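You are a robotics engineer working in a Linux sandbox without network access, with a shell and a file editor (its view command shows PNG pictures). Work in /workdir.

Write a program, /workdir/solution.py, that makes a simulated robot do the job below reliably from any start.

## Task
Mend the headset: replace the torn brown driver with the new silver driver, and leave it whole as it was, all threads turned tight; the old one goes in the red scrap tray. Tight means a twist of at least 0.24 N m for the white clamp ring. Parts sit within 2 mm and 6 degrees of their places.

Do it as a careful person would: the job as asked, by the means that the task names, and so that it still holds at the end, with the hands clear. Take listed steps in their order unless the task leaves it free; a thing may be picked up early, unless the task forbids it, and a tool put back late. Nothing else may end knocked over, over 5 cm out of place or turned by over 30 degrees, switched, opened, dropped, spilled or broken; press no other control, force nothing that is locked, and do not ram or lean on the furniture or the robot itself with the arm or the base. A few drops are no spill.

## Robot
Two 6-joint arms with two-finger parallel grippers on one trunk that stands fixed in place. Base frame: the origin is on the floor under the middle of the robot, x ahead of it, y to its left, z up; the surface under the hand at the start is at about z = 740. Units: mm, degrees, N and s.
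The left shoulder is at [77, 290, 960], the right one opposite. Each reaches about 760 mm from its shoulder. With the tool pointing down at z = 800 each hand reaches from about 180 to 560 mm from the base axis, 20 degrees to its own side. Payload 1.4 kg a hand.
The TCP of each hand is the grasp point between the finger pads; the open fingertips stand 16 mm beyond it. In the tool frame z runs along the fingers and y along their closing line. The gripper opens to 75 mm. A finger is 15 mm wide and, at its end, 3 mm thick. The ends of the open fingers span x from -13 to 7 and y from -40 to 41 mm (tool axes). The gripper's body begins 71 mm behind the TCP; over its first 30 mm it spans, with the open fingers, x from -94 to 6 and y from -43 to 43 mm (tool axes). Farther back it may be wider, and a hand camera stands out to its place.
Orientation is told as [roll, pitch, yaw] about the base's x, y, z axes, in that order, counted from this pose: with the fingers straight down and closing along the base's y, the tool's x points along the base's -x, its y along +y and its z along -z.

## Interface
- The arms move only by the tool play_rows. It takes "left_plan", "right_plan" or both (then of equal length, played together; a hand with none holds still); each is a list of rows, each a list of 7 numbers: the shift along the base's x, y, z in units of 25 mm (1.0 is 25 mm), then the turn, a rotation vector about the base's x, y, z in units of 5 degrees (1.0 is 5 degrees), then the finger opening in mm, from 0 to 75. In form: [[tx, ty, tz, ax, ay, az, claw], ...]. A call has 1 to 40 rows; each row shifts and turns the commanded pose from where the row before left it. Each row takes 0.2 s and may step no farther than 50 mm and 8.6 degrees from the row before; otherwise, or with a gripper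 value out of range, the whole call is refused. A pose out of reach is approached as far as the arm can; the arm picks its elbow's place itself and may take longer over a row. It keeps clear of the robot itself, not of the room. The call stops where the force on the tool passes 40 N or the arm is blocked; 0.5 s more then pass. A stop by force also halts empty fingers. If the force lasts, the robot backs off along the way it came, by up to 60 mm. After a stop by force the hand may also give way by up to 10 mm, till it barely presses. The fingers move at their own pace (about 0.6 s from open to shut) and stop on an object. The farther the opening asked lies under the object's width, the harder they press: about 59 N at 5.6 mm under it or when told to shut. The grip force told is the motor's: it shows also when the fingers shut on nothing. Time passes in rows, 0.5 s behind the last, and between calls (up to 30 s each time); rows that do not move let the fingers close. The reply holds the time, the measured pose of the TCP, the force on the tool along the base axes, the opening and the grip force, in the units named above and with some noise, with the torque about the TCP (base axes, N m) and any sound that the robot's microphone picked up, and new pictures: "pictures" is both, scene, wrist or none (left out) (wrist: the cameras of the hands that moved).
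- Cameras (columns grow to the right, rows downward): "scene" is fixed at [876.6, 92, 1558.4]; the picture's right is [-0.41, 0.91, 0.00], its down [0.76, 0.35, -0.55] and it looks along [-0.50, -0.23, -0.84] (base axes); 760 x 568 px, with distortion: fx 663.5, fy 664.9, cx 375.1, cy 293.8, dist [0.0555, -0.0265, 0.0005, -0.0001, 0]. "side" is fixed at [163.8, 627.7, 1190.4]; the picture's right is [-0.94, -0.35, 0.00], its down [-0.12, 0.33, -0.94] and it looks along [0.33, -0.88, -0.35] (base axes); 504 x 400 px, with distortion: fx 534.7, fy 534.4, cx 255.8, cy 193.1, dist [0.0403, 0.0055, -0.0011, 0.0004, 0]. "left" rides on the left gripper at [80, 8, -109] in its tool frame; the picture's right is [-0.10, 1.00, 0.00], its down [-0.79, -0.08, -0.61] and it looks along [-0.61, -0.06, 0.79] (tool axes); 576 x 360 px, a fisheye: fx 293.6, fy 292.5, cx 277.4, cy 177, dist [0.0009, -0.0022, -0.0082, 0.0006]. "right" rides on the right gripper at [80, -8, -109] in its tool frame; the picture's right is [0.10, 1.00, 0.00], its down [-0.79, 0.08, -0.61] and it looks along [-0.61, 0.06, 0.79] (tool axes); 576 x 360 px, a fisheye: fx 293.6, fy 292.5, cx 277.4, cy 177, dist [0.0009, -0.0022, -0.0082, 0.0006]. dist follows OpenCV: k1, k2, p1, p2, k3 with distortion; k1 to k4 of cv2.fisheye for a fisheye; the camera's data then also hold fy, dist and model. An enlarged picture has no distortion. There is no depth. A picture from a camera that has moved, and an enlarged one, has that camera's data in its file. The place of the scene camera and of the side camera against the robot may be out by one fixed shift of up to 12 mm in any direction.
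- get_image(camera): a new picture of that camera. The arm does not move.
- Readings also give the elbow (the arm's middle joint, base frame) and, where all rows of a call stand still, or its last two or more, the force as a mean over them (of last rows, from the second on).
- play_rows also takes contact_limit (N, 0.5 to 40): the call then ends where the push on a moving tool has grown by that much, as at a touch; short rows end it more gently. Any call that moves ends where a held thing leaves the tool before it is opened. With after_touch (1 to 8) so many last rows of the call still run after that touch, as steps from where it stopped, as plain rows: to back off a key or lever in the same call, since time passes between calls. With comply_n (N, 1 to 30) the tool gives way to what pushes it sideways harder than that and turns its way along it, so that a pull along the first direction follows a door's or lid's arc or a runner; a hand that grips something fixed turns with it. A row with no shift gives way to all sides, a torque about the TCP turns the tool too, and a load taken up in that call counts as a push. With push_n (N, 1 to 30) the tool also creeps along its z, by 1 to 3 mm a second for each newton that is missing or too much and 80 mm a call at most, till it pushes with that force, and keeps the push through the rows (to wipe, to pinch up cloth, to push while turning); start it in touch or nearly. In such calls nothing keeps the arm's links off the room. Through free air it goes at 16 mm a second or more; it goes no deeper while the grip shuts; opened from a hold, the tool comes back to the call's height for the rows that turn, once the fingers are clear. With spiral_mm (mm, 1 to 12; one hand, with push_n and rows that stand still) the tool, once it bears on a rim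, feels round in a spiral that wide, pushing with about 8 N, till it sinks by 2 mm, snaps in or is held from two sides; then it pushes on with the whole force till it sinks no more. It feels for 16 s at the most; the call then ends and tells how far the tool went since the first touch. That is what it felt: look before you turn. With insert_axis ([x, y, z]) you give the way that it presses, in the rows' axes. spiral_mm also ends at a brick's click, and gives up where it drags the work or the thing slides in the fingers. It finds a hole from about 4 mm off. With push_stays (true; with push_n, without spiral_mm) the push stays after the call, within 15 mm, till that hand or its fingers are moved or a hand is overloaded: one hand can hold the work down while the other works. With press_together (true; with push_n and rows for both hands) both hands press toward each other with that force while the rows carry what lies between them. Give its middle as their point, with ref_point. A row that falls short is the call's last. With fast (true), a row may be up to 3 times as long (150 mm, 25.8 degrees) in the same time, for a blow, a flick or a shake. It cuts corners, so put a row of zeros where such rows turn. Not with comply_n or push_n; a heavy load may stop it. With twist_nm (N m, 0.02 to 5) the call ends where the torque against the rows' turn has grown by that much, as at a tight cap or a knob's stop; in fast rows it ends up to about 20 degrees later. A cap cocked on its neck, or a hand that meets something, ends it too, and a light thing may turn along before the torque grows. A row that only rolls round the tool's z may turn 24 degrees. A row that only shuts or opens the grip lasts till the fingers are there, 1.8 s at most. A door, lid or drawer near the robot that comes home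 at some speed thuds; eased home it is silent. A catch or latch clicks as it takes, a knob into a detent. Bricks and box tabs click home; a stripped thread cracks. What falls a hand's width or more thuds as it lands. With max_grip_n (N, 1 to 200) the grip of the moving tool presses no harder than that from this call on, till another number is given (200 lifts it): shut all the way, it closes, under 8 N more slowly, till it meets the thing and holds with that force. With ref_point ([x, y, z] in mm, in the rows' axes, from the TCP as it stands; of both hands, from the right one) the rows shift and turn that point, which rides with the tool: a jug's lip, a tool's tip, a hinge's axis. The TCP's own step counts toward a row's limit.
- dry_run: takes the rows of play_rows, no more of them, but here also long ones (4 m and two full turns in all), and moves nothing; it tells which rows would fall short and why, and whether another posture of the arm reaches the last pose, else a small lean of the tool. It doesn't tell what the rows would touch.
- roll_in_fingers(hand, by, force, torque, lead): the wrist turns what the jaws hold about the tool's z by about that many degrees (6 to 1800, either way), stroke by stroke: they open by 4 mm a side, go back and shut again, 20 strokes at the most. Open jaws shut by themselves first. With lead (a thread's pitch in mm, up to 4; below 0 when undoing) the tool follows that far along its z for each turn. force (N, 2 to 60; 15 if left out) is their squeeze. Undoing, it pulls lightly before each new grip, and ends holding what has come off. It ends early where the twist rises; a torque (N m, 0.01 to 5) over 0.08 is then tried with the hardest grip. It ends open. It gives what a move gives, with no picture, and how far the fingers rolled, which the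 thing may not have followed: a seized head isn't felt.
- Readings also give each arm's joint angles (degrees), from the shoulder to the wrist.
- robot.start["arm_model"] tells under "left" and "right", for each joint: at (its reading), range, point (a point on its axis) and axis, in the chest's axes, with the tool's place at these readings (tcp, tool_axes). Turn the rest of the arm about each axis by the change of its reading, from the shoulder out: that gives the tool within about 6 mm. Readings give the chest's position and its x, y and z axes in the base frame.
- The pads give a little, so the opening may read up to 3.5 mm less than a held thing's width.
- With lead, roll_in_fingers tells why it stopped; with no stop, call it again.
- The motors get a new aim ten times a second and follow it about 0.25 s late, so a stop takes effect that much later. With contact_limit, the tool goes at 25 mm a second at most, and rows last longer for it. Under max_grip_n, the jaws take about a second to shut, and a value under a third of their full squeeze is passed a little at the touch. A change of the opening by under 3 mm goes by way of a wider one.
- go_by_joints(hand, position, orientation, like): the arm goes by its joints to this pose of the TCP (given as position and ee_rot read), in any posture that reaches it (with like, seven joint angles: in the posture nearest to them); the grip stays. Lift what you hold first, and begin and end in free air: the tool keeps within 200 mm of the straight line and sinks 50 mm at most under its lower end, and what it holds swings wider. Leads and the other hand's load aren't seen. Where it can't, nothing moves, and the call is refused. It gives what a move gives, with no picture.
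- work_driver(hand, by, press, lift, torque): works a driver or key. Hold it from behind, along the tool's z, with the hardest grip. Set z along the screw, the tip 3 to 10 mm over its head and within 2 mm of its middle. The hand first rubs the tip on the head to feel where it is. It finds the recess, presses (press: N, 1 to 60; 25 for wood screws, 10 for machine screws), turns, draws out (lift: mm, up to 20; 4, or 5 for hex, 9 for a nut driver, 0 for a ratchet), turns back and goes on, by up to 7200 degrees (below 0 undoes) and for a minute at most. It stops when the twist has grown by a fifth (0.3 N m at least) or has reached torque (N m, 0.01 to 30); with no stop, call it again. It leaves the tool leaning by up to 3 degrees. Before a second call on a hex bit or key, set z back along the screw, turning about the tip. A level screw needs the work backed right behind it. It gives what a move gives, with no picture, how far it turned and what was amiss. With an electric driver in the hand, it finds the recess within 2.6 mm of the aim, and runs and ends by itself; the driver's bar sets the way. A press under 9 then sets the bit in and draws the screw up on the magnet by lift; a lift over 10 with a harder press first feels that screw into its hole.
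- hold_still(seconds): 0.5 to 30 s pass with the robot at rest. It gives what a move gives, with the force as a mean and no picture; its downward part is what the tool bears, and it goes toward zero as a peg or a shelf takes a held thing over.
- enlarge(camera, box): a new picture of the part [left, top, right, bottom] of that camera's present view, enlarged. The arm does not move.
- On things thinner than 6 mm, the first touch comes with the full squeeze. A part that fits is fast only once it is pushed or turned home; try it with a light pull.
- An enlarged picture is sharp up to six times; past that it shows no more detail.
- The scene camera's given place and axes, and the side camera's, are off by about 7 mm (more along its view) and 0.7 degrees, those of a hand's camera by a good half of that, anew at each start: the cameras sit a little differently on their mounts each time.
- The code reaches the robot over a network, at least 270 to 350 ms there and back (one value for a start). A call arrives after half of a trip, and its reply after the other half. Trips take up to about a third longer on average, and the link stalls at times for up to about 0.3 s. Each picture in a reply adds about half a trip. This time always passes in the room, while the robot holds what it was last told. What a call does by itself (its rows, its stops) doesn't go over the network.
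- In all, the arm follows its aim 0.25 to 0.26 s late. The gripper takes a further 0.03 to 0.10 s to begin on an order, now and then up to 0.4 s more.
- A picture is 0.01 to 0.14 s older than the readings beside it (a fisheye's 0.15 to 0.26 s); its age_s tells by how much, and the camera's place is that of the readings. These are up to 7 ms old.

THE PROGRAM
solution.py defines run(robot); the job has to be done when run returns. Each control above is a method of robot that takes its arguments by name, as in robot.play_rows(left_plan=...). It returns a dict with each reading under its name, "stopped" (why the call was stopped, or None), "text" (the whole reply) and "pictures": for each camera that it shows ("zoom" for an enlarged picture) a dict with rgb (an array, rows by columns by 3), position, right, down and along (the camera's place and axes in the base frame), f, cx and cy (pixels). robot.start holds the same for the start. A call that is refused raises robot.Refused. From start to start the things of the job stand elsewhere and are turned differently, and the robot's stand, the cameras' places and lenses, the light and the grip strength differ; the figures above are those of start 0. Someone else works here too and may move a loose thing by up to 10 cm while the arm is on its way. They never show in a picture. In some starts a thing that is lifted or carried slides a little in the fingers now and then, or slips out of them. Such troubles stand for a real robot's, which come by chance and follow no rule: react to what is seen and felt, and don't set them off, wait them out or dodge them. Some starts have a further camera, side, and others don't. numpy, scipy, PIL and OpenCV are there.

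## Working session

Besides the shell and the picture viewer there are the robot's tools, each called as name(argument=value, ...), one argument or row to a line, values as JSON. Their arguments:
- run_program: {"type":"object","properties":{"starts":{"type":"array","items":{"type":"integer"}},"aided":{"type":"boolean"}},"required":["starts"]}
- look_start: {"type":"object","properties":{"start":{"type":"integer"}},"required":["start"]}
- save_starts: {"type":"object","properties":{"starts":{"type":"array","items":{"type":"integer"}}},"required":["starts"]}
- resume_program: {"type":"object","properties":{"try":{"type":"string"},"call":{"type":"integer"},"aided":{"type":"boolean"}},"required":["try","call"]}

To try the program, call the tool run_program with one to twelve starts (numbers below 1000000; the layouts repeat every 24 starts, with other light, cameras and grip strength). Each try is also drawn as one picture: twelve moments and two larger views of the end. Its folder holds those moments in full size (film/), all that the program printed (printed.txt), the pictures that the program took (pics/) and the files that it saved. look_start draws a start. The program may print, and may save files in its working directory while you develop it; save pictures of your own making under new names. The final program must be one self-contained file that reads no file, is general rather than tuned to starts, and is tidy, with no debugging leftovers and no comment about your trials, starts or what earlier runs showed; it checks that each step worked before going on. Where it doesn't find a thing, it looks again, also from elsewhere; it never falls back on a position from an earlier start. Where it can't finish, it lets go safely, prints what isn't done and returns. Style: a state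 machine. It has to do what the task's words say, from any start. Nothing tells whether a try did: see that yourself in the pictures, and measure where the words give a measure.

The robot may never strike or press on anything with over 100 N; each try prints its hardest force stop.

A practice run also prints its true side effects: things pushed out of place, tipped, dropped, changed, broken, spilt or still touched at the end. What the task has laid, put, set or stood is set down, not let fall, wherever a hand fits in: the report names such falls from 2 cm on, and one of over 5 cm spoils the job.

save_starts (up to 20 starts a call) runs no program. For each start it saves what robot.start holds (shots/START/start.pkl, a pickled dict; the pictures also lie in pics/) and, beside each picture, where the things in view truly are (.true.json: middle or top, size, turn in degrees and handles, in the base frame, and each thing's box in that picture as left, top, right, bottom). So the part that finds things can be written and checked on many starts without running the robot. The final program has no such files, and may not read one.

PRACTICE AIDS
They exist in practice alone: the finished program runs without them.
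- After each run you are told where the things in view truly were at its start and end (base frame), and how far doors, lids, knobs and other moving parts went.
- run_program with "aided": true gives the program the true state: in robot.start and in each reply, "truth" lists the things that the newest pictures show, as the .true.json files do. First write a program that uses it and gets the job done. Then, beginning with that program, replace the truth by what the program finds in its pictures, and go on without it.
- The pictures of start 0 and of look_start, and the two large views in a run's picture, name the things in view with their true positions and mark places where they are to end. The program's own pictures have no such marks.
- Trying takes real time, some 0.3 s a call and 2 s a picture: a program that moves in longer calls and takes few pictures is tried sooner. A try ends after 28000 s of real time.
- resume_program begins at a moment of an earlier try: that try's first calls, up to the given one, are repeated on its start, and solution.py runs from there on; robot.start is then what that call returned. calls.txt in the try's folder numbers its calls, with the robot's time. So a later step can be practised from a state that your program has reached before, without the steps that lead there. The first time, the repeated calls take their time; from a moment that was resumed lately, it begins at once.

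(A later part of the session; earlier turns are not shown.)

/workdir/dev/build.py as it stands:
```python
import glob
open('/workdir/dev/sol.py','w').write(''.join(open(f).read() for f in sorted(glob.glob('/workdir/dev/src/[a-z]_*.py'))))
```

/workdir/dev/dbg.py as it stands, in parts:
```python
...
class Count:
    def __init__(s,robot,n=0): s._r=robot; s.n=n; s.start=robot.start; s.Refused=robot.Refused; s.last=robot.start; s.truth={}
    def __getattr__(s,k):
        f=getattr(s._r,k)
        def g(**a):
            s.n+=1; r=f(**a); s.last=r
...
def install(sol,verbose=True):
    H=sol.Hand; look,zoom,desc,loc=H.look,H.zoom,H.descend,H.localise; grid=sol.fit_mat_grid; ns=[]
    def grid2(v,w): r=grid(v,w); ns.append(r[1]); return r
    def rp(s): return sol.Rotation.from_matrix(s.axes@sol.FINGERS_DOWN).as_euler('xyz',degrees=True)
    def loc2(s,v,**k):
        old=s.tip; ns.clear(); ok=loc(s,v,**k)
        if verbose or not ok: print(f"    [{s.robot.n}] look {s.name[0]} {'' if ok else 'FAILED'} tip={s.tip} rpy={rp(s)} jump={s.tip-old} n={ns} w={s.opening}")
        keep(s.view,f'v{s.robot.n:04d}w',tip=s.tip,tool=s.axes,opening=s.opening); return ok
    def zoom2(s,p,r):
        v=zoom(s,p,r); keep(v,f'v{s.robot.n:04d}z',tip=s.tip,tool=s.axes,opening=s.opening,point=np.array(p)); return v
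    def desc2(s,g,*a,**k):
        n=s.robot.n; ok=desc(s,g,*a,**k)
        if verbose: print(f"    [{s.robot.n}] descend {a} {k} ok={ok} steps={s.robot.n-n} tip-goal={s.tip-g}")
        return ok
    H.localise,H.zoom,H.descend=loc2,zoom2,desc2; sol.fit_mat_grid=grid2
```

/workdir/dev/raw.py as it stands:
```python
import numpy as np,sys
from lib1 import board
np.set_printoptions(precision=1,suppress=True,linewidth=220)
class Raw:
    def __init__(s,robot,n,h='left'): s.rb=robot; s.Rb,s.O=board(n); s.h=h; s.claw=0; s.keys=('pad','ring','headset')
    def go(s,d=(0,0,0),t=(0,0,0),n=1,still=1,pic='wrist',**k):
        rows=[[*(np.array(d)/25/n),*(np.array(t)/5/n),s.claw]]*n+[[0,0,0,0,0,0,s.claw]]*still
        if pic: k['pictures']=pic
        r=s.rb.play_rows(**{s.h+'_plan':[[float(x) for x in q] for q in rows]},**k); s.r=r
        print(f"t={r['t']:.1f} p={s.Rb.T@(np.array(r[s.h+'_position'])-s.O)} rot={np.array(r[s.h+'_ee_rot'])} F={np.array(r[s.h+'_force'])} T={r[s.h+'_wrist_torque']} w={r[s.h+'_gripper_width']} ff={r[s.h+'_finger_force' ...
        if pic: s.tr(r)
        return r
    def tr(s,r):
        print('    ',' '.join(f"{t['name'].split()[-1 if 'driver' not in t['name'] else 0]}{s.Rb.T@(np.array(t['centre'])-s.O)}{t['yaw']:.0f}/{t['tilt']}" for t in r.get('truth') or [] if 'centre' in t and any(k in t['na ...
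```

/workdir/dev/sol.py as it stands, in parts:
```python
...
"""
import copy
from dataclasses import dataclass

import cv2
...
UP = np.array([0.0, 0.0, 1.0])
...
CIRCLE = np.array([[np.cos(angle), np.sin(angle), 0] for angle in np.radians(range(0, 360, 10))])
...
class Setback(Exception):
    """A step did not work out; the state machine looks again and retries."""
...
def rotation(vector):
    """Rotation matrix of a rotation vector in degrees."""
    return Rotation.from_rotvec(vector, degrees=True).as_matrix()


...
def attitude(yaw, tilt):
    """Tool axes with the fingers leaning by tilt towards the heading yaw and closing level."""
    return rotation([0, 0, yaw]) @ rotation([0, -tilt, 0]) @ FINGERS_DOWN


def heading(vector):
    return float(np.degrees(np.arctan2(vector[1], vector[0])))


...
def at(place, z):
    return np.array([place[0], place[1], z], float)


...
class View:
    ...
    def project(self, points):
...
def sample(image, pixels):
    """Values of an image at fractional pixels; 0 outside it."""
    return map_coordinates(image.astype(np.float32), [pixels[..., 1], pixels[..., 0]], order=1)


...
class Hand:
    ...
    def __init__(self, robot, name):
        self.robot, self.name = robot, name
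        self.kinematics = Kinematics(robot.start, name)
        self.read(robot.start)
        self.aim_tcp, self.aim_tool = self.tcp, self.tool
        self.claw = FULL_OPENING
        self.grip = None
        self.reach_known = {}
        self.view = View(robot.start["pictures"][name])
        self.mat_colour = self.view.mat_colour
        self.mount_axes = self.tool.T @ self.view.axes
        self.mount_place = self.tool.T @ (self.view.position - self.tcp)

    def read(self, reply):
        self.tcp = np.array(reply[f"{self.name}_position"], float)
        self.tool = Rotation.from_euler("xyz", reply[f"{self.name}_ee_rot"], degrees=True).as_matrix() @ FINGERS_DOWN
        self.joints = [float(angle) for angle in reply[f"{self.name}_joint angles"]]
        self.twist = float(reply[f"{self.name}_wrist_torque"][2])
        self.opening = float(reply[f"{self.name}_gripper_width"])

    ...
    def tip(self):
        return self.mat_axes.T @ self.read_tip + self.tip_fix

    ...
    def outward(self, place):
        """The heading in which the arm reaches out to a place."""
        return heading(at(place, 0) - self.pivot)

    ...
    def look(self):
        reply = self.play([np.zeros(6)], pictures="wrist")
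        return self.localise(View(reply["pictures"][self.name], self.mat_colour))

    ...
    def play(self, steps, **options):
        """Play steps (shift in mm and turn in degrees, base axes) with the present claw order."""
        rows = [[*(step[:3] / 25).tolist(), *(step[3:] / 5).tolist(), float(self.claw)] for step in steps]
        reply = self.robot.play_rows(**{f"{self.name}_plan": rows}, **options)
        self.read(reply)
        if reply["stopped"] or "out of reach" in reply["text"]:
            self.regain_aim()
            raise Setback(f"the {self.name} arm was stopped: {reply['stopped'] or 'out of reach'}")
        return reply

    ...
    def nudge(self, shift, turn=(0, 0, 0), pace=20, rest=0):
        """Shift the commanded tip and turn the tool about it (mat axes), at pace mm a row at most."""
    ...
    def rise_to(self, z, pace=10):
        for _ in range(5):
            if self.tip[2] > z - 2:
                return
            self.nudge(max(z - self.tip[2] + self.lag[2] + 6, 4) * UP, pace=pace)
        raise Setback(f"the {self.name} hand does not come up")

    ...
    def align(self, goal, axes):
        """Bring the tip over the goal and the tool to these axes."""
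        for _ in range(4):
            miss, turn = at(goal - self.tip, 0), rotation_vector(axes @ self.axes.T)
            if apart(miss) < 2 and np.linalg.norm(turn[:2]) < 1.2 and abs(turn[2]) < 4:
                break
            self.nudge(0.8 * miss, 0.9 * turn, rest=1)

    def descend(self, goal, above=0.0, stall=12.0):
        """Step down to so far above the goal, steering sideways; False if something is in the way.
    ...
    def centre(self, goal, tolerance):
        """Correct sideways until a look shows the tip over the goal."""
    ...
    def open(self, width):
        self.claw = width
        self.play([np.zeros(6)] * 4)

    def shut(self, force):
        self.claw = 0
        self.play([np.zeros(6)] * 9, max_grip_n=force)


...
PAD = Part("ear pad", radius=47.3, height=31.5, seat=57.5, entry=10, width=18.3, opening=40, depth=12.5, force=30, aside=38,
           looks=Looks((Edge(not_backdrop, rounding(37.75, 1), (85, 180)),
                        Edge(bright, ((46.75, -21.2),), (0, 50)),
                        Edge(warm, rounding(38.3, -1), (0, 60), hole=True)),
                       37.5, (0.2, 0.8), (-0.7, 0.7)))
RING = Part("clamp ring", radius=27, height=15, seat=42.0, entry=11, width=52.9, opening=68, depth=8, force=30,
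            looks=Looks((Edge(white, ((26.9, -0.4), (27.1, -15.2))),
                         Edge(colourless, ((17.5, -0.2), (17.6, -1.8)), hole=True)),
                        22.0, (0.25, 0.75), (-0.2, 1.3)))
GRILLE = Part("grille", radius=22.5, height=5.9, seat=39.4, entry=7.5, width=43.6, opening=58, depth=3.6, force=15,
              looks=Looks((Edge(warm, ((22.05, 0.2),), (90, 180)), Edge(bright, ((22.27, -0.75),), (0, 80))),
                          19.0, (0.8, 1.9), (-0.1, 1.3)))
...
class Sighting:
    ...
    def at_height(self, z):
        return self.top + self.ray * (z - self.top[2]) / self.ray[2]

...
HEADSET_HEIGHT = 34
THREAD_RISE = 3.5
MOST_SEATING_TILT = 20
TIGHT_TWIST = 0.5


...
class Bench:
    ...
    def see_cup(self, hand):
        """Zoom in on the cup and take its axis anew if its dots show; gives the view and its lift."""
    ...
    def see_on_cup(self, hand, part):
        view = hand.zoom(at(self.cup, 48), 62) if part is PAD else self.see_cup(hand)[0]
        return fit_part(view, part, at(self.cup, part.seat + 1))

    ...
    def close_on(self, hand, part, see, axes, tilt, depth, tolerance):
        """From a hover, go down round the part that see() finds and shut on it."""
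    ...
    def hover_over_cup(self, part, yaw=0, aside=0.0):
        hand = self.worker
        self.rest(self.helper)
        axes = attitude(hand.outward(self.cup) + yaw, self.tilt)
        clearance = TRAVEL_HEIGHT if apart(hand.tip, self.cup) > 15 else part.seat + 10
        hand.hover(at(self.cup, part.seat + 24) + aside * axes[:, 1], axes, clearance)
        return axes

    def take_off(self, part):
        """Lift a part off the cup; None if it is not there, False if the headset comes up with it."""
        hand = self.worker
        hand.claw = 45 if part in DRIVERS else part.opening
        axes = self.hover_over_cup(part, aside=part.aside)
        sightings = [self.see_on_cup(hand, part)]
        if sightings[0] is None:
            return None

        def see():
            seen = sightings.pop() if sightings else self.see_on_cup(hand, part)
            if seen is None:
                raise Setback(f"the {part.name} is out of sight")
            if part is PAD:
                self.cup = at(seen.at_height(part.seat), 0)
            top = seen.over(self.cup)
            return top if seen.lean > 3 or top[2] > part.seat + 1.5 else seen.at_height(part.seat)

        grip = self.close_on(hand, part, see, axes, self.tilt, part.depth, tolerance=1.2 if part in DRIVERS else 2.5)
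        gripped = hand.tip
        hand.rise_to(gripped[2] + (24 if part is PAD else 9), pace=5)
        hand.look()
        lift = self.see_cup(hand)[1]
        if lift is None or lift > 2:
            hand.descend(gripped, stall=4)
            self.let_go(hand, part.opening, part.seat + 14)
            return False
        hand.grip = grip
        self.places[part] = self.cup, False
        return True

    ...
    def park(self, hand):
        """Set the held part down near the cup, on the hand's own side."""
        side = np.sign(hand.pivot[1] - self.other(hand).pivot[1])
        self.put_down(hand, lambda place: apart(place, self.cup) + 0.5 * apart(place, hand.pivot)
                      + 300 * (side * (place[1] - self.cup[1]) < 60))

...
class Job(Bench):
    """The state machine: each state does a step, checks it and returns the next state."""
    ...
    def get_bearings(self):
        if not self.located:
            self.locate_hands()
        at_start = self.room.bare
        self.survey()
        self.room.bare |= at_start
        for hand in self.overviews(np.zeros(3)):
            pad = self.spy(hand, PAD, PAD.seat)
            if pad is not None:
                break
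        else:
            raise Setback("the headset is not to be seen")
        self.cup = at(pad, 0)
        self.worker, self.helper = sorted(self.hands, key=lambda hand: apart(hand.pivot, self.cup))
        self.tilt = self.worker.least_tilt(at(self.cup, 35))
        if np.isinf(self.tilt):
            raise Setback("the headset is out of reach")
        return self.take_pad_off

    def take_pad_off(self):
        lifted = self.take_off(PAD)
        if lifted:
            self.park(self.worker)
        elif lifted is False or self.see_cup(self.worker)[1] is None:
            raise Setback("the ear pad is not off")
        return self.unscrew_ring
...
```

resume_program(
  try="030_start0",
  call=30,
  aided=true,
)

```text
start 0: the program ran to its end; ended at 70 s after 12 calls; force stops 0; side effects: hs pad is still touched; picture: runs/035_start0/film.png
truly, at the start (base frame, mm): new silver driver middle [424.0, -84.0, 760.0], turned -74.0 degrees; copper grille middle [497.0, 95.0, 789.0], turned -90.0 degrees; white clamp ring middle [497.0, 95.0, 787.0], turned -90.0 degrees; grey ear pad middle [497.0, 95.0, 793.0], turned -90.0 degrees; torn brown driver middle [497.0, 95.0, 783.0], turned -90.0 degrees; scrap top [395.0, -215.0, 756.0], turned -90.0 degrees; one-ear headset middle [437.0, 97.0, 768.0], turned -90.0 degrees; red scrap tray middle [395.0, -215.0, 763.0], turned -90.0 degrees; teal work board middle [435.0, 65.0, 756.0], turned -90.0 degrees
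truly, at the end (base frame, mm): new silver driver middle [424.0, -84.0, 760.0], turned -74.0 degrees; copper grille middle [498.0, 93.0, 789.0], turned -92.0 degrees; white clamp ring middle [498.0, 93.0, 787.0], turned -94.0 degrees; grey ear pad middle [496.0, 95.0, 801.0], turned -86.0 degrees; torn brown driver middle [498.0, 93.0, 783.0], turned -91.0 degrees; scrap top [395.0, -215.0, 756.0], turned -90.0 degrees; one-ear headset middle [438.0, 96.0, 768.0], turned -90.0 degrees; teal work board middle [435.0, 65.0, 756.0], turned -90.0 degrees; red scrap tray middle [395.0, -215.0, 763.0], turned -90.0 degrees; headset leaflet middle [783.0, -31.0, 873.0], turned -80.0 degrees
t=45.3 p=[77.5 66.3 59.2] rot=[  0.6  -9.7 -22.7] F=[0.2 0.4 1.3] T=[-0.01, 0.03, -0.02] w=40.1 ff=0.1  []
     ring[62. 30. 35.]-90/0 pad[62. 30. 41.]-90/0 headset[ 2. 32. 16.]-90/0
t=47.4 p=[77.3 66.2 56.2] rot=[  0.6  -9.7 -22.7] F=[0.7 0.  4.5] T=[-0.07, 0.07, 0.0] w=40.1 ff=0.2  []
     ring[62. 30. 35.]-90/0 pad[62. 30. 41.]-90/0 headset[ 2. 32. 16.]-90/0
t=49.3 p=[77.3 66.3 55.7] rot=[  0.6  -9.9 -22.7] F=[ 1.7 -0.8  7. ] T=[-0.14, 0.05, -0.02] w=40.1 ff=0.0  []
     ring[62. 30. 35.]-90/0 pad[62. 30. 41.]-90/0 headset[ 2. 32. 16.]-90/0
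t=56.9 p=[77.3 63.2 55.9] rot=[  0.  -10.1 -22.2] F=[ 0.9 -0.5  7.2] T=[-0.03, 0.04, 0.11] w=28.7 ff=58.7  []
     ring[62. 30. 35.]-93/0 pad[62. 30. 41.]-91/0 headset[ 3. 33. 17.]-91/0
t=58.5 p=[76.3 60.5 56.2] rot=[  0.9 -10.2 -22.6] F=[ 1.6 -1.2 10.1] T=[-0.3, 0.07, 0.07] w=27.4 ff=58.7  []
     ring[62. 30. 35.]-93/0 pad[62. 29. 41.]-91/0 headset[ 3. 33. 17.]-91/0
t=60.1 p=[76.  59.7 56.8] rot=[  2.6 -10.3 -22.8] F=[-0.8  1.5 10.4] T=[-0.69, 0.21, 0.08] w=27.4 ff=59.0  ['heard: pop']
     ring[62. 30. 35.]-93/0 pad[62. 29. 41.]-91/1 headset[ 3. 33. 16.]-91/0
t=61.6 p=[76.1 58.9 57.5] rot=[  5.4 -10.3 -23.1] F=[1.2 1.5 8.3] T=[-0.86, 0.34, 0.0] w=27.5 ff=59.0  []
     ring[62. 30. 35.]-94/0 pad[62. 28. 42.]-91/2 headset[ 3. 33. 16.]-91/0
t=63.3 p=[75.7 57.7 58.5] rot=[ 10.  -10.4 -24.1] F=[-3.4  0.8  5.7] T=[-0.52, 0.28, -0.01] w=27.0 ff=58.5  []
     ring[63. 30. 35.]-94/0 pad[61. 27. 43.]-91/3 headset[ 3. 33. 16.]-91/0
t=64.9 p=[75.7 56.8 59.6] rot=[ 12.8 -10.6 -24.9] F=[ 0.1 -0.3  4.8] T=[-0.47, 0.28, -0.09] w=26.6 ff=58.7  []
     ring[63. 30. 35.]-94/0 pad[61. 27. 43.]-91/4 headset[ 3. 33. 16.]-91/0
t=66.9 p=[77.2 67.5 56.1] rot=[  1.5  -9.6 -22.7] F=[-4.1  1.8  1.2] T=[0.03, -0.03, 0.06] w=18.3 ff=59.3  []
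     ring[64. 28. 35.]-94/0 pad[64. 29. 44.]-86/3 headset[ 4. 31. 16.]-91/0
t=68.4 p=[77.1 67.9 59. ] rot=[  1.5  -9.4 -22.8] F=[-2.4  1.2 -0.6] T=[0.03, -0.04, 0.04] w=18.5 ff=58.9  []
     ring[63. 28. 35.]-94/0 pad[63. 29. 46.]-86/4 headset[ 4. 31. 16.]-90/0
t=70.0 p=[74.5 69.  62.4] rot=[  1.4  -8.5 -22.8] F=[-2.1  0.8 -2.5] T=[0.01, -0.05, 0.03] w=18.5 ff=59.3  []
     ring[63. 28. 35.]-94/0 pad[61. 30. 49.]-86/4 headset[ 3. 31. 16.]-90/0
```

```bash
cd /workdir/dev; cat > /workdir/solution.py <<'E'
import sys; sys.path.insert(0,'/workdir/dev')
from raw import *
import sol,dbg,dataclasses
from sol import *
dbg.install(sol)
def run(robot):
    rb=dbg.Count(robot); J=sol.Job(rb); J.get_bearings()
    object.__setattr__(PAD,'aside',-38); object.__setattr__(PAD,'depth',11.5)
    h=J.worker; h.claw=40
    axes=J.hover_over_cup(PAD,aside=-38)
    def see():
        s=J.see_on_cup(h,PAD); print('pad',s); J.cup=at(s.at_height(PAD.seat),0); return s.at_height(PAD.seat)
    g=J.close_on(h,PAD,see,axes,J.tilt,PAD.depth,2.5)
    print('gripped at call',rb.n,axes[:,1])
    L=Raw(rb,0)
    L.go(still=4,max_grip_n=200)
    L.go([0,0,-15],n=4)
    ax=np.cross(axes[:,1],UP); c=np.array([0,0,-28.])-5*axes[:,1]
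    for i in range(6): L.go(t=2.5*ax,n=2,ref_point=c.tolist())
    L.go([0,0,15],t=-15*ax,n=4,ref_point=c.tolist())
    for i in range(2): L.go([0,0,10],n=2)
E
```

```text
(no output)
```

run_program(
  starts=[0],
  aided=true,
)

```text
start 0: the program ran to its end; ended at 72 s after 45 calls; force stops 0; side effects: hs pad is still touched; picture: runs/036_start0/film.png
truly, at the start (base frame, mm): new silver driver middle [424.0, -84.0, 760.0], turned -74.0 degrees; copper grille middle [497.0, 95.0, 789.0], turned -90.0 degrees; white clamp ring middle [497.0, 95.0, 787.0], turned -90.0 degrees; grey ear pad middle [497.0, 95.0, 793.0], turned -90.0 degrees; torn brown driver middle [497.0, 95.0, 783.0], turned -90.0 degrees; scrap top [395.0, -215.0, 756.0], turned -90.0 degrees; one-ear headset middle [437.0, 97.0, 768.0], turned -90.0 degrees; red scrap tray middle [395.0, -215.0, 763.0], turned -90.0 degrees; teal work board middle [435.0, 65.0, 756.0], turned -90.0 degrees
truly, at the end (base frame, mm): new silver driver middle [424.0, -84.0, 760.0], turned -74.0 degrees; copper grille middle [496.0, 94.0, 793.0], turned -92.0 degrees; white clamp ring middle [496.0, 94.0, 790.0], turned -92.0 degrees; grey ear pad middle [496.0, 94.0, 797.0], turned -92.0 degrees; torn brown driver middle [496.0, 94.0, 786.0], turned -92.0 degrees; scrap top [395.0, -215.0, 756.0], turned -90.0 degrees; one-ear headset middle [436.0, 98.0, 774.0], turned -92.0 degrees; teal work board middle [435.0, 65.0, 756.0], turned -90.0 degrees; red scrap tray middle [395.0, -215.0, 763.0], turned -90.0 degrees; headset leaflet middle [783.0, -31.0, 873.0], turned -80.0 degrees
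-0.1  0. ] n=[269] w=39.9
pad Sighting(top=array([62.5, 30.2, 57.5]), axis=array([-0., -0.,  1.]), ray=array([ 0.7, -0. , -0.7]), quality=np.float64(0.6351351351351351))
    [24] descend () {'above': 15.0} ok=True steps=2 tip-goal=[-0.8 -1.  14.5]
    [30] descend () {'stall': 3} ok=True steps=6 tip-goal=[-0.1  0.1 -1. ]
    [33] look l  tip=[48.2 -5.5 44.7] rpy=[ -0.2 -11.8 -23.2] jump=[-0.4 -0.4 -0.4] n=[251] w=18.1
gripped at call 34 [0.4 0.9 0. ]
t=54.9 p=[47.  -1.9 59.8] rot=[  0.7  -9.8 -22.5] F=[ 2.6 -1.7  2.3] T=[-0.02, 0.04, 0.09] w=17.9 ff=59.4  []
     ring[62. 29. 35.]-91/0 pad[62. 29. 41.]-91/0 headset[ 3. 32. 16.]-91/0
t=57.0 p=[46.9 -1.8 59.3] rot=[  0.6  -9.9 -22.4] F=[ 2.9 -1.6  6.6] T=[-0.01, 0.12, 0.1] w=17.9 ff=59.0  []
     ring[62. 29. 35.]-91/0 pad[62. 29. 41.]-91/0 headset[ 3. 32. 16.]-91/0
t=58.5 p=[46.6 -3.4 59.6] rot=[  1.1  -9.9 -22.6] F=[-2.3  1.2  4.2] T=[-0.4, 0.21, 0.0] w=17.8 ff=59.1  []
     ring[62. 29. 35.]-91/0 pad[62. 29. 41.]-91/0 headset[ 3. 32. 16.]-91/0
t=60.1 p=[46.3 -3.9 59.6] rot=[  2.8 -10.1 -22.5] F=[-2.1  4.2  4.3] T=[-0.52, 0.33, -0.02] w=17.9 ff=58.8  []
     ring[62. 29. 35.]-91/0 pad[62. 29. 41.]-91/0 headset[ 3. 32. 17.]-91/0
t=61.7 p=[46.2 -4.4 60. ] rot=[  5.  -10.1 -23. ] F=[-2.8  5.2  3.5] T=[-0.6, 0.33, 0.0] w=18.1 ff=58.9  []
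     ring[63. 29. 35.]-91/0 pad[63. 29. 41.]-91/0 headset[ 3. 32. 17.]-91/0
t=63.3 p=[46.2 -5.  60.9] rot=[  8.1 -10.  -23.6] F=[-3.9  5.6  3.6] T=[-0.58, 0.41, -0.03] w=18.1 ff=58.9  []
     ring[63. 29. 35.]-91/0 pad[63. 29. 41.]-91/0 headset[ 3. 32. 17.]-91/0
t=64.8 p=[46.2 -5.8 61.4] rot=[ 10.8 -10.  -24.2] F=[-3.5  4.2  5.4] T=[-0.61, 0.26, -0.03] w=18.3 ff=58.7  []
     ring[63. 29. 35.]-91/0 pad[63. 29. 41.]-91/0 headset[ 3. 32. 17.]-91/0
t=66.4 p=[46.  -6.6 62.1] rot=[ 13.7  -9.9 -24.7] F=[-4.   4.6  4. ] T=[-0.54, 0.28, -0.04] w=18.4 ff=58.8  []
     ring[63. 28. 35.]-91/0 pad[63. 28. 41.]-91/0 headset[ 3. 32. 17.]-91/0
t=68.5 p=[47.7 -1.5 62.2] rot=[  2.4 -10.1 -22.4] F=[ 4.9 -4.8  2.9] T=[0.41, -0.03, 0.1] w=17.7 ff=59.4  []
     ring[63. 29. 35.]-91/0 pad[63. 29. 41.]-92/0 headset[ 3. 33. 17.]-91/0
t=70.1 p=[47.8 -1.7 62.6] rot=[  2.3 -10.1 -22.4] F=[-0.3 -0.4 -1.9] T=[0.12, -0.17, 0.14] w=17.7 ff=59.3  []
     ring[63. 29. 35.]-91/0 pad[63. 29. 41.]-92/1 headset[ 3. 33. 17.]-91/0
t=71.7 p=[46.4 -0.9 67.1] rot=[  1.3  -9.3 -22.3] F=[-2.   1.3 -2.5] T=[-0.02, -0.09, 0.04] w=17.7 ff=59.2  []
     ring[61. 29. 38.]-92/2 pad[61. 29. 44.]-92/2 headset[ 1. 33. 22.]-92/2
```

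```bash
cd /workdir/dev; python3 - <<'E'
import re
p='src/d_job.py'; s=open(p).read()
s=s.replace('''    def take_off(self, part):
        """Lift a part off the cup; None if it is not there, False if the headset comes up with it."""
        hand = self.worker
''','''    def pry_pad(self):
        """Lever the pad out of its snap, which holds more than the headset weighs; tells if it popped.

        One fingertip stands inside the clamp ring and keeps the cup down.  The other finger grips
        the pad's outside and lifts it as the hand rolls towards the headband.
        """
        hand = self.worker
        hand.claw = PRY_OPENING
        side = np.sign(self.cup @ attitude(hand.outward(self.cup), 0)[:, 1])
        aside = side * (PAD.radius + RING_HOLE) / 2
        axes = self.hover_over_cup(PAD, aside=aside)
        seen = self.see_on_cup(hand, PAD)
        if seen is None:
            raise Setback("the ear pad is not on the cup")
        self.cup = at(seen.at_height(PAD.seat), 0)
        ahead = np.cross(axes[:, 1], UP)
        goal = at(self.cup, GRILLE.seat) + aside * axes[:, 1] + 4 * ahead
        hand.align(goal, axes)
        hand.descend(goal, above=PAD.seat + 3 - GRILLE.seat)
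        hand.look()
        hand.centre(goal, 2)
        hand.descend(goal, stall=4)
        if hand.tip[2] > RING.seat + 2:
            raise Setback("the fingers do not get round the ear pad")
        hand.nudge(-12 * UP, pace=4)
        hand.shut(200)
        hand.heard.clear()
        for _ in range(8):
            if "pop" in hand.heard or hand.opening < PAD.width + 4:
                break
            hand.nudge(np.zeros(3), 2.5 * side * ahead, rest=1)
        hand.open(PRY_OPENING)
        hand.rise_to(PAD.seat + 8, pace=6)
        return "pop" in hand.heard

    def cup_stays(self, hand, part):
        """Whether the cup has stayed in its nest now that the part is lifted."""
        hand.look()
        view, lift = self.see_cup(hand)
        if part is not PAD:
            return lift is not None and lift < 2
        far_side = at(self.cup, RING.seat) + 22 * CIRCLE[[-2, -1, 0, 1, 2]] @ rotation([0, 0, heading(self.cup - view.position)]).T
        pixels = view.project(far_side)
        return bool(np.median(sample(view.warmth, pixels)) < 0.75 and np.median(sample(view.light, pixels)) > -0.3)

    def take_off(self, part):
        """Lift a part off the cup; None if it is not there, False if the headset comes up with it."""
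        hand = self.worker
''')
s=s.replace('''        hand.rise_to(gripped[2] + (24 if part is PAD else 9), pace=5)
        hand.look()
        lift = self.see_cup(hand)[1]
        if lift is None or lift > 2:
            hand.descend(gripped, stall=4)
''','''        hand.rise_to(gripped[2] + 9, pace=5)
        if not self.cup_stays(hand, part):
            hand.descend(gripped, stall=30)
''')
s=s.replace('''THREAD_RISE = 3.5
''','''THREAD_RISE = 3.5
RING_HOLE = 17.5
PRY_OPENING = 42
''')
s=s.replace('''        return self.take_pad_off

    def take_pad_off(self):
        lifted = self.take_off(PAD)
        if lifted:
            self.park(self.worker)
        elif lifted is False or self.see_cup(self.worker)[1] is None:
''','''        return self.loosen_pad

    def loosen_pad(self):
        if not self.pry_pad():
            print("  no pop was heard")
        return self.take_pad_off

    def take_pad_off(self):
        lifted = self.take_off(PAD)
        if lifted is False:
            return self.loosen_pad
        if lifted:
            self.park(self.worker)
        elif self.see_cup(self.worker)[1] is None:
''')
open(p,'w').write(s)
p='src/b_hand.py'; s=open(p).read()
s=s.replace('''        self.grip = None
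        self.reach_known''','''        self.grip = None
        self.heard = []
        self.reach_known''')
s=s.replace('''        self.read(reply)
        if reply["stopped"]''','''        self.read(reply)
        self.heard += re.findall(r"\\w+", str(reply.get("heard", "")))
        if reply["stopped"]''')
open(p,'w').write(s)
p='src/a_base.py'; s=open(p).read()
s=s.replace("import copy\n","import copy\nimport re\n")
open(p,'w').write(s)
p='dbg.py'; s=open(p).read()
s=s.replace("s.last=r\n","s.last=r\n            if 'heard' in r.get('text',''): print(f'    [{s.n}] HEARD',repr(r.get('heard')))\n            if r.get('stopped'): print(f'    [{s.n}] STOPPED',r['stopped'])\n")
s=s.replace("    H.localise,H.zoom,H.descend=loc2,zoom2,desc2;","""    shut=H.shut; fp=sol.fit_part; fc=sol.fit_cup
    def shut2(s,f):
        t=s.tip; shut(s,f); print(f"    [{s.robot.n}] shut {f} w={s.opening} moved={s.tip-t} lag={s.lag}")
    def fp2(v,part,g,**k):
        r=fp(v,part,g,**k)
        print(f"      fit {part.name}: guess={np.array(g)}",f"top={r.top} at_h={r.at_height(g[2])} lean={r.lean:.1f} q={r.quality:.2f}" if r else None); return r
    def fc2(v,g):
        r=fc(v,g); print("      cup",r); return r
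    H.shut=shut2; sol.fit_part=fp2; sol.fit_cup=fc2
    H.localise,H.zoom,H.descend=loc2,zoom2,desc2;""")
open(p,'w').write(s)
E
python3 build.py; cat > wrap.py <<'E'
import sys; sys.path.insert(0,'/workdir/dev')
import sol,dbg
dbg.install(sol)
def run(robot):
    rb=dbg.Count(robot)
    out=sys.stdout; sys.stdout=dbg.Tee(out,'log.txt')
    try: sol.run(rb)
    finally: sys.stdout.close(); sys.stdout=out
E
cat >> dbg.py <<'E'
class Tee:
    """full log to a file; only the states and setbacks to the console"""
    def __init__(s,out,name): s.out=out; s.f=open(name,'w'); s.buf=''
    def write(s,t):
        s.f.write(t); s.f.flush(); s.buf+=t
        while '\n' in s.buf:
            l,s.buf=s.buf.split('\n',1)
            if not l.startswith('    '): s.out.write(l+'\n')
    def flush(s): s.out.flush()
    def close(s): s.f.close()
E
cp wrap.py ../solution.py
```

```text
(no output)
```

run_program(
  starts=[0,4],
)

```text
start 0: the program ran to its end; ended at 1730 s after 881 calls; force stops 0; side effects: none; picture: runs/037_start0/film.png
truly, at the start (base frame, mm): new silver driver middle [424.0, -84.0, 760.0], turned -74.0 degrees; copper grille middle [497.0, 95.0, 789.0], turned -90.0 degrees; white clamp ring middle [497.0, 95.0, 787.0], turned -90.0 degrees; grey ear pad middle [497.0, 95.0, 793.0], turned -90.0 degrees; torn brown driver middle [497.0, 95.0, 783.0], turned -90.0 degrees; scrap top [395.0, -215.0, 756.0], turned -90.0 degrees; one-ear headset middle [437.0, 97.0, 768.0], turned -90.0 degrees; red scrap tray middle [395.0, -215.0, 763.0], turned -90.0 degrees; teal work board middle [435.0, 65.0, 756.0], turned -90.0 degrees
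truly, at the end (base frame, mm): new silver driver middle [424.0, -84.0, 760.0], turned -74.0 degrees; copper grille middle [541.0, 174.0, 755.0], turned -76.0 degrees; white clamp ring middle [351.0, 260.0, 760.0], turned 129.0 degrees; grey ear pad middle [381.0, 159.0, 767.0], turned -87.0 degrees; torn brown driver middle [395.0, -217.0, 764.0], turned -125.0 degrees; scrap top [395.0, -215.0, 756.0], turned -90.0 degrees; red scrap tray middle [395.0, -215.0, 763.0], turned -90.0 degrees; one-ear headset middle [439.0, 96.0, 768.0], turned -91.0 degrees; teal work board middle [435.0, 65.0, 756.0], turned -90.0 degrees
get bearings
loosen pad
take pad off
unscrew ring
  setback: the fingers read 9.7 mm on the clamp ring
unscrew ring
  setback: the left arm was stopped: stopped in row 4 (left hand): the held thing left the tool; the commanded pose is now the measured one
unscrew ring
take ring off
take grille off
take old driver out
scrap old driver
  setback: the torn driver has tipped in the fingers
scrap old driver
  setback: the torn driver has tipped in the fingers
scrap old driver
  setback: the torn driver has tipped in the fingers
scrap old driver
  setback: the torn driver has tipped in the fingers
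scrap old driver
  setback: the torn driver has tipped in the fingers
scrap old driver
  setback: the torn driver has tipped in the fingers
scrap old driver
check tray
  setback: the torn driver is not to be seen
check tray
  setback: the torn driver is not to be seen
check tray
  setback: the torn driver is not to be seen
check tray
  setback: the torn driver is not to be seen
check tray
  setback: the torn driver is not to be seen
check tray
  setback: the torn driver is not to be seen
check tray
  setback: the torn driver is not to be seen
check tray
  setback: the torn driver is not to be seen
Giving up at: check tray
Not done: put the torn driver in the tray; fit the new driver; fit the grille; tighten the clamp ring; fit the ear pad

start 4: the program ran to its end; ended at 1732 s after 853 calls; force stops 0; side effects: none; picture: runs/037_start4/film.png
truly, at the start (base frame, mm): new silver driver middle [503.0, -7.0, 760.0], turned 123.0 degrees; copper grille middle [447.0, 195.0, 789.0], turned -90.0 degrees; white clamp ring middle [447.0, 195.0, 787.0], turned -90.0 degrees; grey ear pad middle [447.0, 195.0, 793.0], turned -90.0 degrees; torn brown driver middle [447.0, 195.0, 783.0], turned -90.0 degrees; scrap top [495.0, -107.0, 756.0], turned 7.0 degrees; one-ear headset middle [387.0, 198.0, 768.0], turned -90.0 degrees; teal work board middle [385.0, 165.0, 756.0], turned -90.0 degrees; red scrap tray middle [495.0, -107.0, 763.0], turned 7.0 degrees; headset leaflet middle [712.0, 170.0, 873.0], turned -83.0 degrees
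truly, at the end (base frame, mm): new silver driver middle [503.0, -7.0, 760.0], turned 123.0 degrees; copper grille middle [276.0, 256.0, 755.0], turned -84.0 degrees; white clamp ring middle [294.0, 385.0, 760.0], turned 179.0 degrees; grey ear pad middle [367.0, 299.0, 775.0], turned -68.0 degrees; torn brown driver middle [497.0, -109.0, 764.0], turned -133.0 degrees; scrap top [495.0, -107.0, 756.0], turned 7.0 degrees; one-ear headset middle [389.0, 196.0, 768.0], turned -90.0 degrees; teal work board middle [385.0, 165.0, 756.0], turned -90.0 degrees; red scrap tray middle [495.0, -107.0, 763.0], turned 7.0 degrees
get bearings
loosen pad
take pad off
  setback: the fingers read 26.4 mm on the ear pad
take pad off
loosen pad
  setback: the fingers do not get round the ear pad
loosen pad
  setback: the fingers do not get round the ear pad
loosen pad
take pad off
unscrew ring
take ring off
take grille off
take old driver out
scrap old driver
  setback: the fingers do not get round the torn driver
scrap old driver
check tray
  setback: the torn driver is not to be seen
check tray
  setback: the torn driver is not to be seen
check tray
  setback: the torn driver is not to be seen
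check tray
  setback: the torn driver is not to be seen
check tray
  setback: the torn driver is not to be seen
check tray
  setback: the torn driver is not to be seen
check tray
  setback: the torn driver is not to be seen
check tray
  setback: the torn driver is not to be seen
Giving up at: check tray
Not done: put the torn driver in the tray; fit the new driver; fit the grille; tighten the clamp ring; fit the ear pad
```

```bash
cd /workdir/runs; sed -n 1,135p 037_start0/log.txt | cut -c1-170
```

```text
get bearings
    [5] look l  tip=[-134.4   67.5  209.5] rpy=[-2.4 -2.  -0.7] jump=[-2.2 27.8 -1.6] n=[518, 530] w=74.9
    [7] look r  tip=[-122.5 -193.2  234.3] rpy=[-3.   0.9  2. ] jump=[ 2.9 25.  -1.3] n=[642, 645] w=75.0
    [10] look l  tip=[-135.1  231.3  217.5] rpy=[  1.4 -11.6 -29.4] jump=[4.9 2.7 2.7] n=[469, 469] w=74.9
    [11] look r  tip=[-138.  -334.6  210.8] rpy=[  1.4 -11.1  38.3] jump=[-7.5  4.7 -1.9] n=[357, 362] w=75.0
    [12] look l  tip=[-135.2  231.3  217.3] rpy=[  1.4 -11.6 -29.3] jump=[ 0.1 -0.1 -0.2] n=[464, 461] w=74.9
      fit ear pad: guess=[62.5 30.  57.5] top=[60.9 31.8 59.5] at_h=[63.1 29.8 57.5] lean=0.4 q=0.68
loosen pad
    [16] look l  tip=[74.9 57.7 82.3] rpy=[ -1.1 -12.1 -23.5] jump=[-2.9 -3.  -0.6] n=[275] w=41.9
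      fit ear pad: guess=[63.1 29.8 58.5] top=[62.3 30.2 57.7] at_h=[61.8 30.7 58.5] lean=0.7 q=0.66
    [23] descend () {'above': 21.1} ok=True steps=4 tip-goal=[ 0.6 -1.  21.6]
    [24] look l  tip=[79.9 57.3 60.7] rpy=[  0.  -12.5 -23.6] jump=[ 0.3  0.2 -0.2] n=[238] w=41.9
    [32] descend () {'stall': 4} ok=False steps=8 tip-goal=[0.6 0.2 2.1]
    [34] shut 200 w=27.1 moved=[ 1.3 -0.7  1.4] lag=[ 4.3 -2.7 26.6]
    [36] HEARD 'pop'
take pad off
    [43] look l  tip=[76.9 61.4 79. ] rpy=[  0.6 -12.5 -23.6] jump=[-0.8 -2.1  0.2] n=[252] w=39.8
      fit ear pad: guess=[62.4 30.1 58.5] top=[62.6 29.6 59.1] at_h=[63.  29.3 58.5] lean=0.4 q=0.67
    [49] descend () {'above': 21.5} ok=True steps=3 tip-goal=[ 1.4  0.2 22.7]
    [50] look l  tip=[81.2 63.2 67.7] rpy=[ -0.  -12.3 -23.5] jump=[-0.4  0.1  0. ] n=[247] w=39.8
      fit ear pad: guess=[63.6 28.6 58.5] top=[62.5 29.7 59.4] at_h=[63.1 29.  58.5] lean=0.6 q=0.61
    [52] descend () {'above': 16.0} ok=True steps=1 tip-goal=[-0.3  0.9 17.4]
    [57] descend () {'stall': 3} ok=True steps=5 tip-goal=[-0.8  0.6  0.3]
    [59] shut 30 w=18.5 moved=[-1.2  0.8 -0.5] lag=[-0.8  0.4  1.4]
    [60] look l  tip=[78.8 64.4 44.5] rpy=[ -0.2 -11.7 -23.6] jump=[ 0.3  0.9 -0.5] n=[229] w=18.5
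      fit ear pad: guess=[63.7 28.3 57.5] top=[64.1 29.9 59.7] at_h=[66.  27.9 57.5] lean=1.4 q=0.68
    [64] look l  tip=[75.  65.9 51.8] rpy=[ -0.2 -10.5 -23.5] jump=[-0.1  0.6 -0.4] n=[233] w=18.5
      cup None
    [71] look l  tip=[-37.5 127.9  46.3] rpy=[  0.3 -12.8 -21.9] jump=[1.6 0.3 1.7] n=[398] w=18.5
    [76] descend () {'above': 9} ok=True steps=4 tip-goal=[-0.5  0.7  8.3]
    [77] look l  tip=[-40.1 130.3  27. ] rpy=[  0.2 -11.9 -21.7] jump=[0.4 0.7 0.1] n=[359] w=18.5
    [81] descend () {'stall': 4} ok=True steps=4 tip-goal=[-0.3  0.6 -0.5]
unscrew ring
    [88] look l  tip=[64.5 28.5 67. ] rpy=[   0.4  -11.4 -102.4] jump=[-2.4 -1.8 -1.1] n=[142] w=68.6
      cup [63.6 29.2  0.5]
      fit clamp ring: guess=[63.6 29.2 43. ] top=[63.4 28.6 42.8] at_h=[63.4 28.8 43. ] lean=0.4 q=1.00
    [92] descend () {'above': 12} ok=True steps=3 tip-goal=[ 0.2 -0.9 13.1]
    [93] look l  tip=[63.6 28.5 47.9] rpy=[   0.4  -11.5 -102.5] jump=[-0.   0.2 -0.6] n=[122] w=68.6
    [97] descend () {'stall': 4} ok=True steps=4 tip-goal=[-2.2  0.9 -3.6]
    [99] shut 200 w=52.6 moved=[ 1.2  0.3 -0. ] lag=[0.7 0.9 1. ]
    [115] look l  tip=[67.4 30.8 69.8] rpy=[   0.3  -11.5 -103.1] jump=[ 0.2 -0.2  0.5] n=[141] w=67.8
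      cup [62.5 29.5  0.5]
      fit clamp ring: guess=[62.5 29.5 43. ] top=[62.4 28.9 43.4] at_h=[62.3 28.6 43. ] lean=0.4 q=0.99
    [121] descend () {'above': 12} ok=True steps=3 tip-goal=[-0.  -0.9 11.9]
    [122] look l  tip=[62.1 28.6 47. ] rpy=[   0.3  -12.4 -104. ] jump=[-0.2 -0.  -0.8] n=[124] w=67.8
    [128] descend () {'stall': 4} ok=True steps=6 tip-goal=[ 0.4 -0.3  0.3]
    [130] shut 200 w=52.6 moved=[-0.3 -0.4 -0.2] lag=[0.7 0.1 2.4]
    [146] look l  tip=[66.1 31.  71.9] rpy=[   0.9  -11.4 -103.2] jump=[ 0.5 -0.1  0.9] n=[161] w=67.7
      cup [62.9 29.5  0.4]
      fit clamp ring: guess=[62.9 29.5 43. ] top=[62.8 28.9 43.9] at_h=[62.6 28.2 43. ] lean=0.5 q=1.00
    [152] descend () {'above': 12} ok=True steps=4 tip-goal=[ 0.9 -0.6 13. ]
    [153] look l  tip=[63.7 29.2 49. ] rpy=[  -0.3  -11.9 -103.6] jump=[-0.3  0.1 -0.7] n=[127] w=67.7
    [158] descend () {'stall': 4} ok=True steps=5 tip-goal=[-0.2  0.1 -0.1]
    [160] shut 200 w=52.0 moved=[ 0.4  0.1 -0.2] lag=[1.4 1.3 2.8]
    [175] look l  tip=[65.9 33.2 68.5] rpy=[   0.2  -11.4 -102.9] jump=[-0.2 -0.1  0.3] n=[151] w=68.1
      cup [62.7 29.6  0.2]
      fit clamp ring: guess=[62.7 29.6 43. ] top=[62.6 29.1 44.5] at_h=[62.2 27.9 43. ] lean=0.5 q=1.00
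    [180] descend () {'above': 12} ok=True steps=3 tip-goal=[ 0.6 -0.2 12.5]
    [181] look l  tip=[62.9 29.7 48.6] rpy=[   0.1  -11.9 -103.6] jump=[ 0.2  0.3 -0.3] n=[128] w=68.1
    [186] descend () {'stall': 4} ok=True steps=5 tip-goal=[ 0.6 -0.5  0.3]
    [188] shut 200 w=52.3 moved=[ 0.1  0.3 -0.2] lag=[1.1 1.8 4. ]
    [204] look l  tip=[66.3 32.1 69.8] rpy=[   0.6  -11.5 -102.9] jump=[-0.3  0.1  0.6] n=[158] w=68.1
      cup [62.7 29.7  0.3]
      fit clamp ring: guess=[62.7 29.7 43. ] top=[62.6 29.2 45.3] at_h=[62.1 27.4 43. ] lean=0.7 q=1.00
    [212] descend () {'above': 12} ok=True steps=5 tip-goal=[ 0.4 -0.2 12.2]
    [213] look l  tip=[62.8 28.8 49.7] rpy=[   0.3  -12.3 -104. ] jump=[-0.1 -0.7 -0.3] n=[133] w=68.1
    [218] descend () {'stall': 4} ok=True steps=5 tip-goal=[-0.2 -0.3 -0. ]
    [220] shut 200 w=52.2 moved=[ 0.2 -0.8 -0.3] lag=[0.3 1.5 4.7]
    [236] look l  tip=[66.2 33.3 68.3] rpy=[   0.1  -11.5 -102.7] jump=[ 0.2  0.4 -0.1] n=[153] w=67.9
      cup [62.1 29.8  0.3]
      fit clamp ring: guess=[62.1 29.8 43. ] top=[62.4 29.2 45.7] at_h=[61.7 27.  43. ] lean=0.7 q=1.00
    [244] descend () {'above': 12} ok=True steps=3 tip-goal=[-1.   0.  10.3]
    [245] look l  tip=[60.4 29.2 47.9] rpy=[   0.1  -12.1 -103.9] jump=[-0.6 -0.6 -0.4] n=[131] w=67.9
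    [252] descend () {'stall': 4} ok=True steps=7 tip-goal=[ 0.6 -0.2  0.6]
    [254] shut 200 w=9.7 moved=[-15.7   7.8   0.8] lag=[-15.2   8.7   7.6]
  setback: the fingers read 9.7 mm on the clamp ring
unscrew ring
    [260] look l  tip=[65.1 29.3 68.9] rpy=[   0.1  -12.1 -103.9] jump=[ 0.1 -0.6  0.8] n=[158] w=68.1
      cup [63.2 31.8  0.6]
      fit clamp ring: guess=[63.2 31.8 43. ] top=[63.  31.3 45.9] at_h=[62.3 29.1 43. ] lean=0.7 q=0.99
    [265] descend () {'above': 12} ok=True steps=3 tip-goal=[-0.5 -0.2 13. ]
    [266] look l  tip=[62.2 30.7 51.2] rpy=[   0.1  -12.2 -103.9] jump=[-0.5 -1.  -0.3] n=[132] w=68.1
    [271] descend () {'stall': 4} ok=True steps=5 tip-goal=[-1.6  0.5 -0.3]
    [273] shut 200 w=51.6 moved=[ 2.1 -0.5  1.7] lag=[ 2.  -0.3  6.3]
    [277] STOPPED stopped in row 4 (left hand): the held thing left the tool; the commanded pose is now the measured one
  setback: the left arm was stopped: stopped in row 4 (left hand): the held thing left the tool; the commanded pose is now the measured one
unscrew ring
    [285] look l  tip=[66.2 35.7 68. ] rpy=[   0.8  -11.8 -102.7] jump=[1.  2.3 0.2] n=[156] w=68.2
      cup [64.4 28.2  0.3]
      fit clamp ring: guess=[64.4 28.2 43. ] top=[64.3 27.9 45.6] at_h=[63.7 25.6 43. ] lean=0.7 q=1.00
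    [291] descend () {'above': 12} ok=True steps=3 tip-goal=[ 1.4 -1.  12.2]
    [292] look l  tip=[65.3 27.  49.8] rpy=[   0.7  -12.1 -103.9] jump=[-0.5 -0.  -0.5] n=[121] w=68.2
    [297] descend () {'stall': 4} ok=True steps=5 tip-goal=[ 0.2 -0.6  0.2]
    [299] shut 200 w=52.6 moved=[-0.4  0.5  0.2] lag=[0.4 0.1 2. ]
take ring off
    [314] look l  tip=[66.4 33.5 61.8] rpy=[  0.2 -11.9 -23.4] jump=[0.8 1.8 0.3] n=[260] w=68.6
      cup [64.1 28.7  0. ]
      fit clamp ring: guess=[64.1 28.7 43. ] top=[64.8 28.3 45.3] at_h=[66.5 27.4 43. ] lean=0.7 q=1.00
    [319] descend () {'above': 17} ok=True steps=2 tip-goal=[-0.1 -0.7 16.6]
    [320] look l  tip=[65.3 27.2 54.8] rpy=[ -0.1 -12.6 -24. ] jump=[ 0.1 -0.2  0.1] n=[238] w=68.6
      cup [64.1 28.7 -0. ]
      fit clamp ring: guess=[64.1 28.7 43. ] top=[64.9 28.3 45.3] at_h=[66.9 27.3 43. ] lean=0.7 q=0.97
    [323] descend () {'above': 11.5} ok=True steps=2 tip-goal=[ 1.  -1.2 12.4]
    [329] descend () {'stall': 3} ok=True steps=6 tip-goal=[0.3 0.1 0.1]
    [331] shut 30 w=52.5 moved=[-0.6  0.9 -0.9] lag=[-0.4  0.3  0.2]
    [332] look l  tip=[64.4 28.3 36.2] rpy=[  0.2 -12.6 -24.1] jump=[-0.4 -0.3 -0. ] n=[229] w=52.5
      fit clamp ring: guess=[64.1 28.7 46.3] top=[64.7 28.  45.1] at_h=[63.5 28.6 46.3] lean=0.3 q=1.00
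    [336] look l  tip=[61.5 29.8 43.9] rpy=[  0.2 -11.7 -24.1] jump=[-0.8 -0.9 -0.5] n=[252] w=52.5
      cup [63.9 28.7 -0.2]
    [342] look l  tip=[ 73.8 130.7  35. ] rpy=[  0.3 -13.2 -12. ] jump=[ 3.  -0.1  2. ] n=[225] w=52.5
    [347] look l  tip=[-79.5 198.3  31.5] rpy=[  0.2 -12.9  -5.3] jump=[2.1 3.3 0.4] n=[287] w=52.5
    [352] descend () {'above': 9} ok=True steps=3 tip-goal=[ 0.4  0.5 10.2]
    [353] look l  tip=[-82.4 198.2  14.9] rpy=[  0.1 -11.9  -5.3] jump=[ 0.5  1.7 -0.2] n=[272] w=52.5
    [359] descend () {'stall': 4} ok=False steps=6 tip-goal=[-0.4  0.1  1.7]
take grille off
    [366] look l  tip=[63.6 25.8 64.2] rpy=[ -0.3 -12.3 -23. ] jump=[-4.2 -3.6 -1.5] n=[271] w=58.2
      cup [64.  28.6  0. ]
      fit grille: guess=[64.  28.6 40.4] top=[62.7 28.9 40.8] at_h=[63.  28.8 40.4] lean=0.1 q=0.96
    [372] descend () {'above': 12.6} ok=True steps=3 tip-goal=[ 0.6 -1.  12.6]
    [373] look l  tip=[65.2 25.9 48.1] rpy=[ -0.1 -12.1 -24.2] jump=[-0.6 -1.  -0.1] n=[239] w=58.2
      cup [64.  28.6  0.1]
      fit grille: guess=[64.  28.6 40.4] top=[62.8 28.9 40.6] at_h=[63.  28.8 40.4] lean=0.4 q=0.97
    [375] descend () {'above': 7.1} ok=True steps=1 tip-goal=[-0.8 -1.5  8.2]
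    [379] descend () {'stall': 3} ok=True steps=4 tip-goal=[-0.7 -0.1 -0.9]
    [381] shut 15 w=43.9 moved=[-0.2  2.  -0. ] lag=[0.1 1.1 1.6]
    [382] look l  tip=[63.8 28.5 34.8] rpy=[  0.3 -11.9 -24.3] jump=[-0.5 -0.8 -0. ] n=[228] w=43.9
      fit grille: guess=[63.8 28.4 39.4] top=[63.5 28.4 40.2] at_h=[64.3 28.  39.4] lean=0.5 q=0.96
    [386] look l  tip=[62.5 29.2 43.2] rpy=[  0.3 -11.3 -24.3] jump=[-0.   0.7 -0.7] n=[248] w=43.8
      cup [63.9 28.6 -0.2]
    [391] look l  tip=[110.7 104.7  34.1] rpy=[  0.3 -13.1 -14.1] jump=[ 1.9 -0.8  1.5] n=[164] w=43.8
    [397] descend () {'above': 9} ok=True steps=4 tip-goal=[ 0.  -1.2  9.3]
    [398] look l  tip=[108.1 109.8  10.2] rpy=[  0.1 -11.8 -13.3] jump=[ 0.7  1.5 -0.2] n=[132] w=43.8
    [407] descend () {'stall': 4} ok=False steps=9 tip-goal=[ 0.  -0.   1.1]
take old driver out
    [416] look l  tip=[64.4 30.4 59.8] rpy=[  0.1 -12.3 -23.4] jump=[-1.5  0.5 -0.4] n=[237] w=45.0
```

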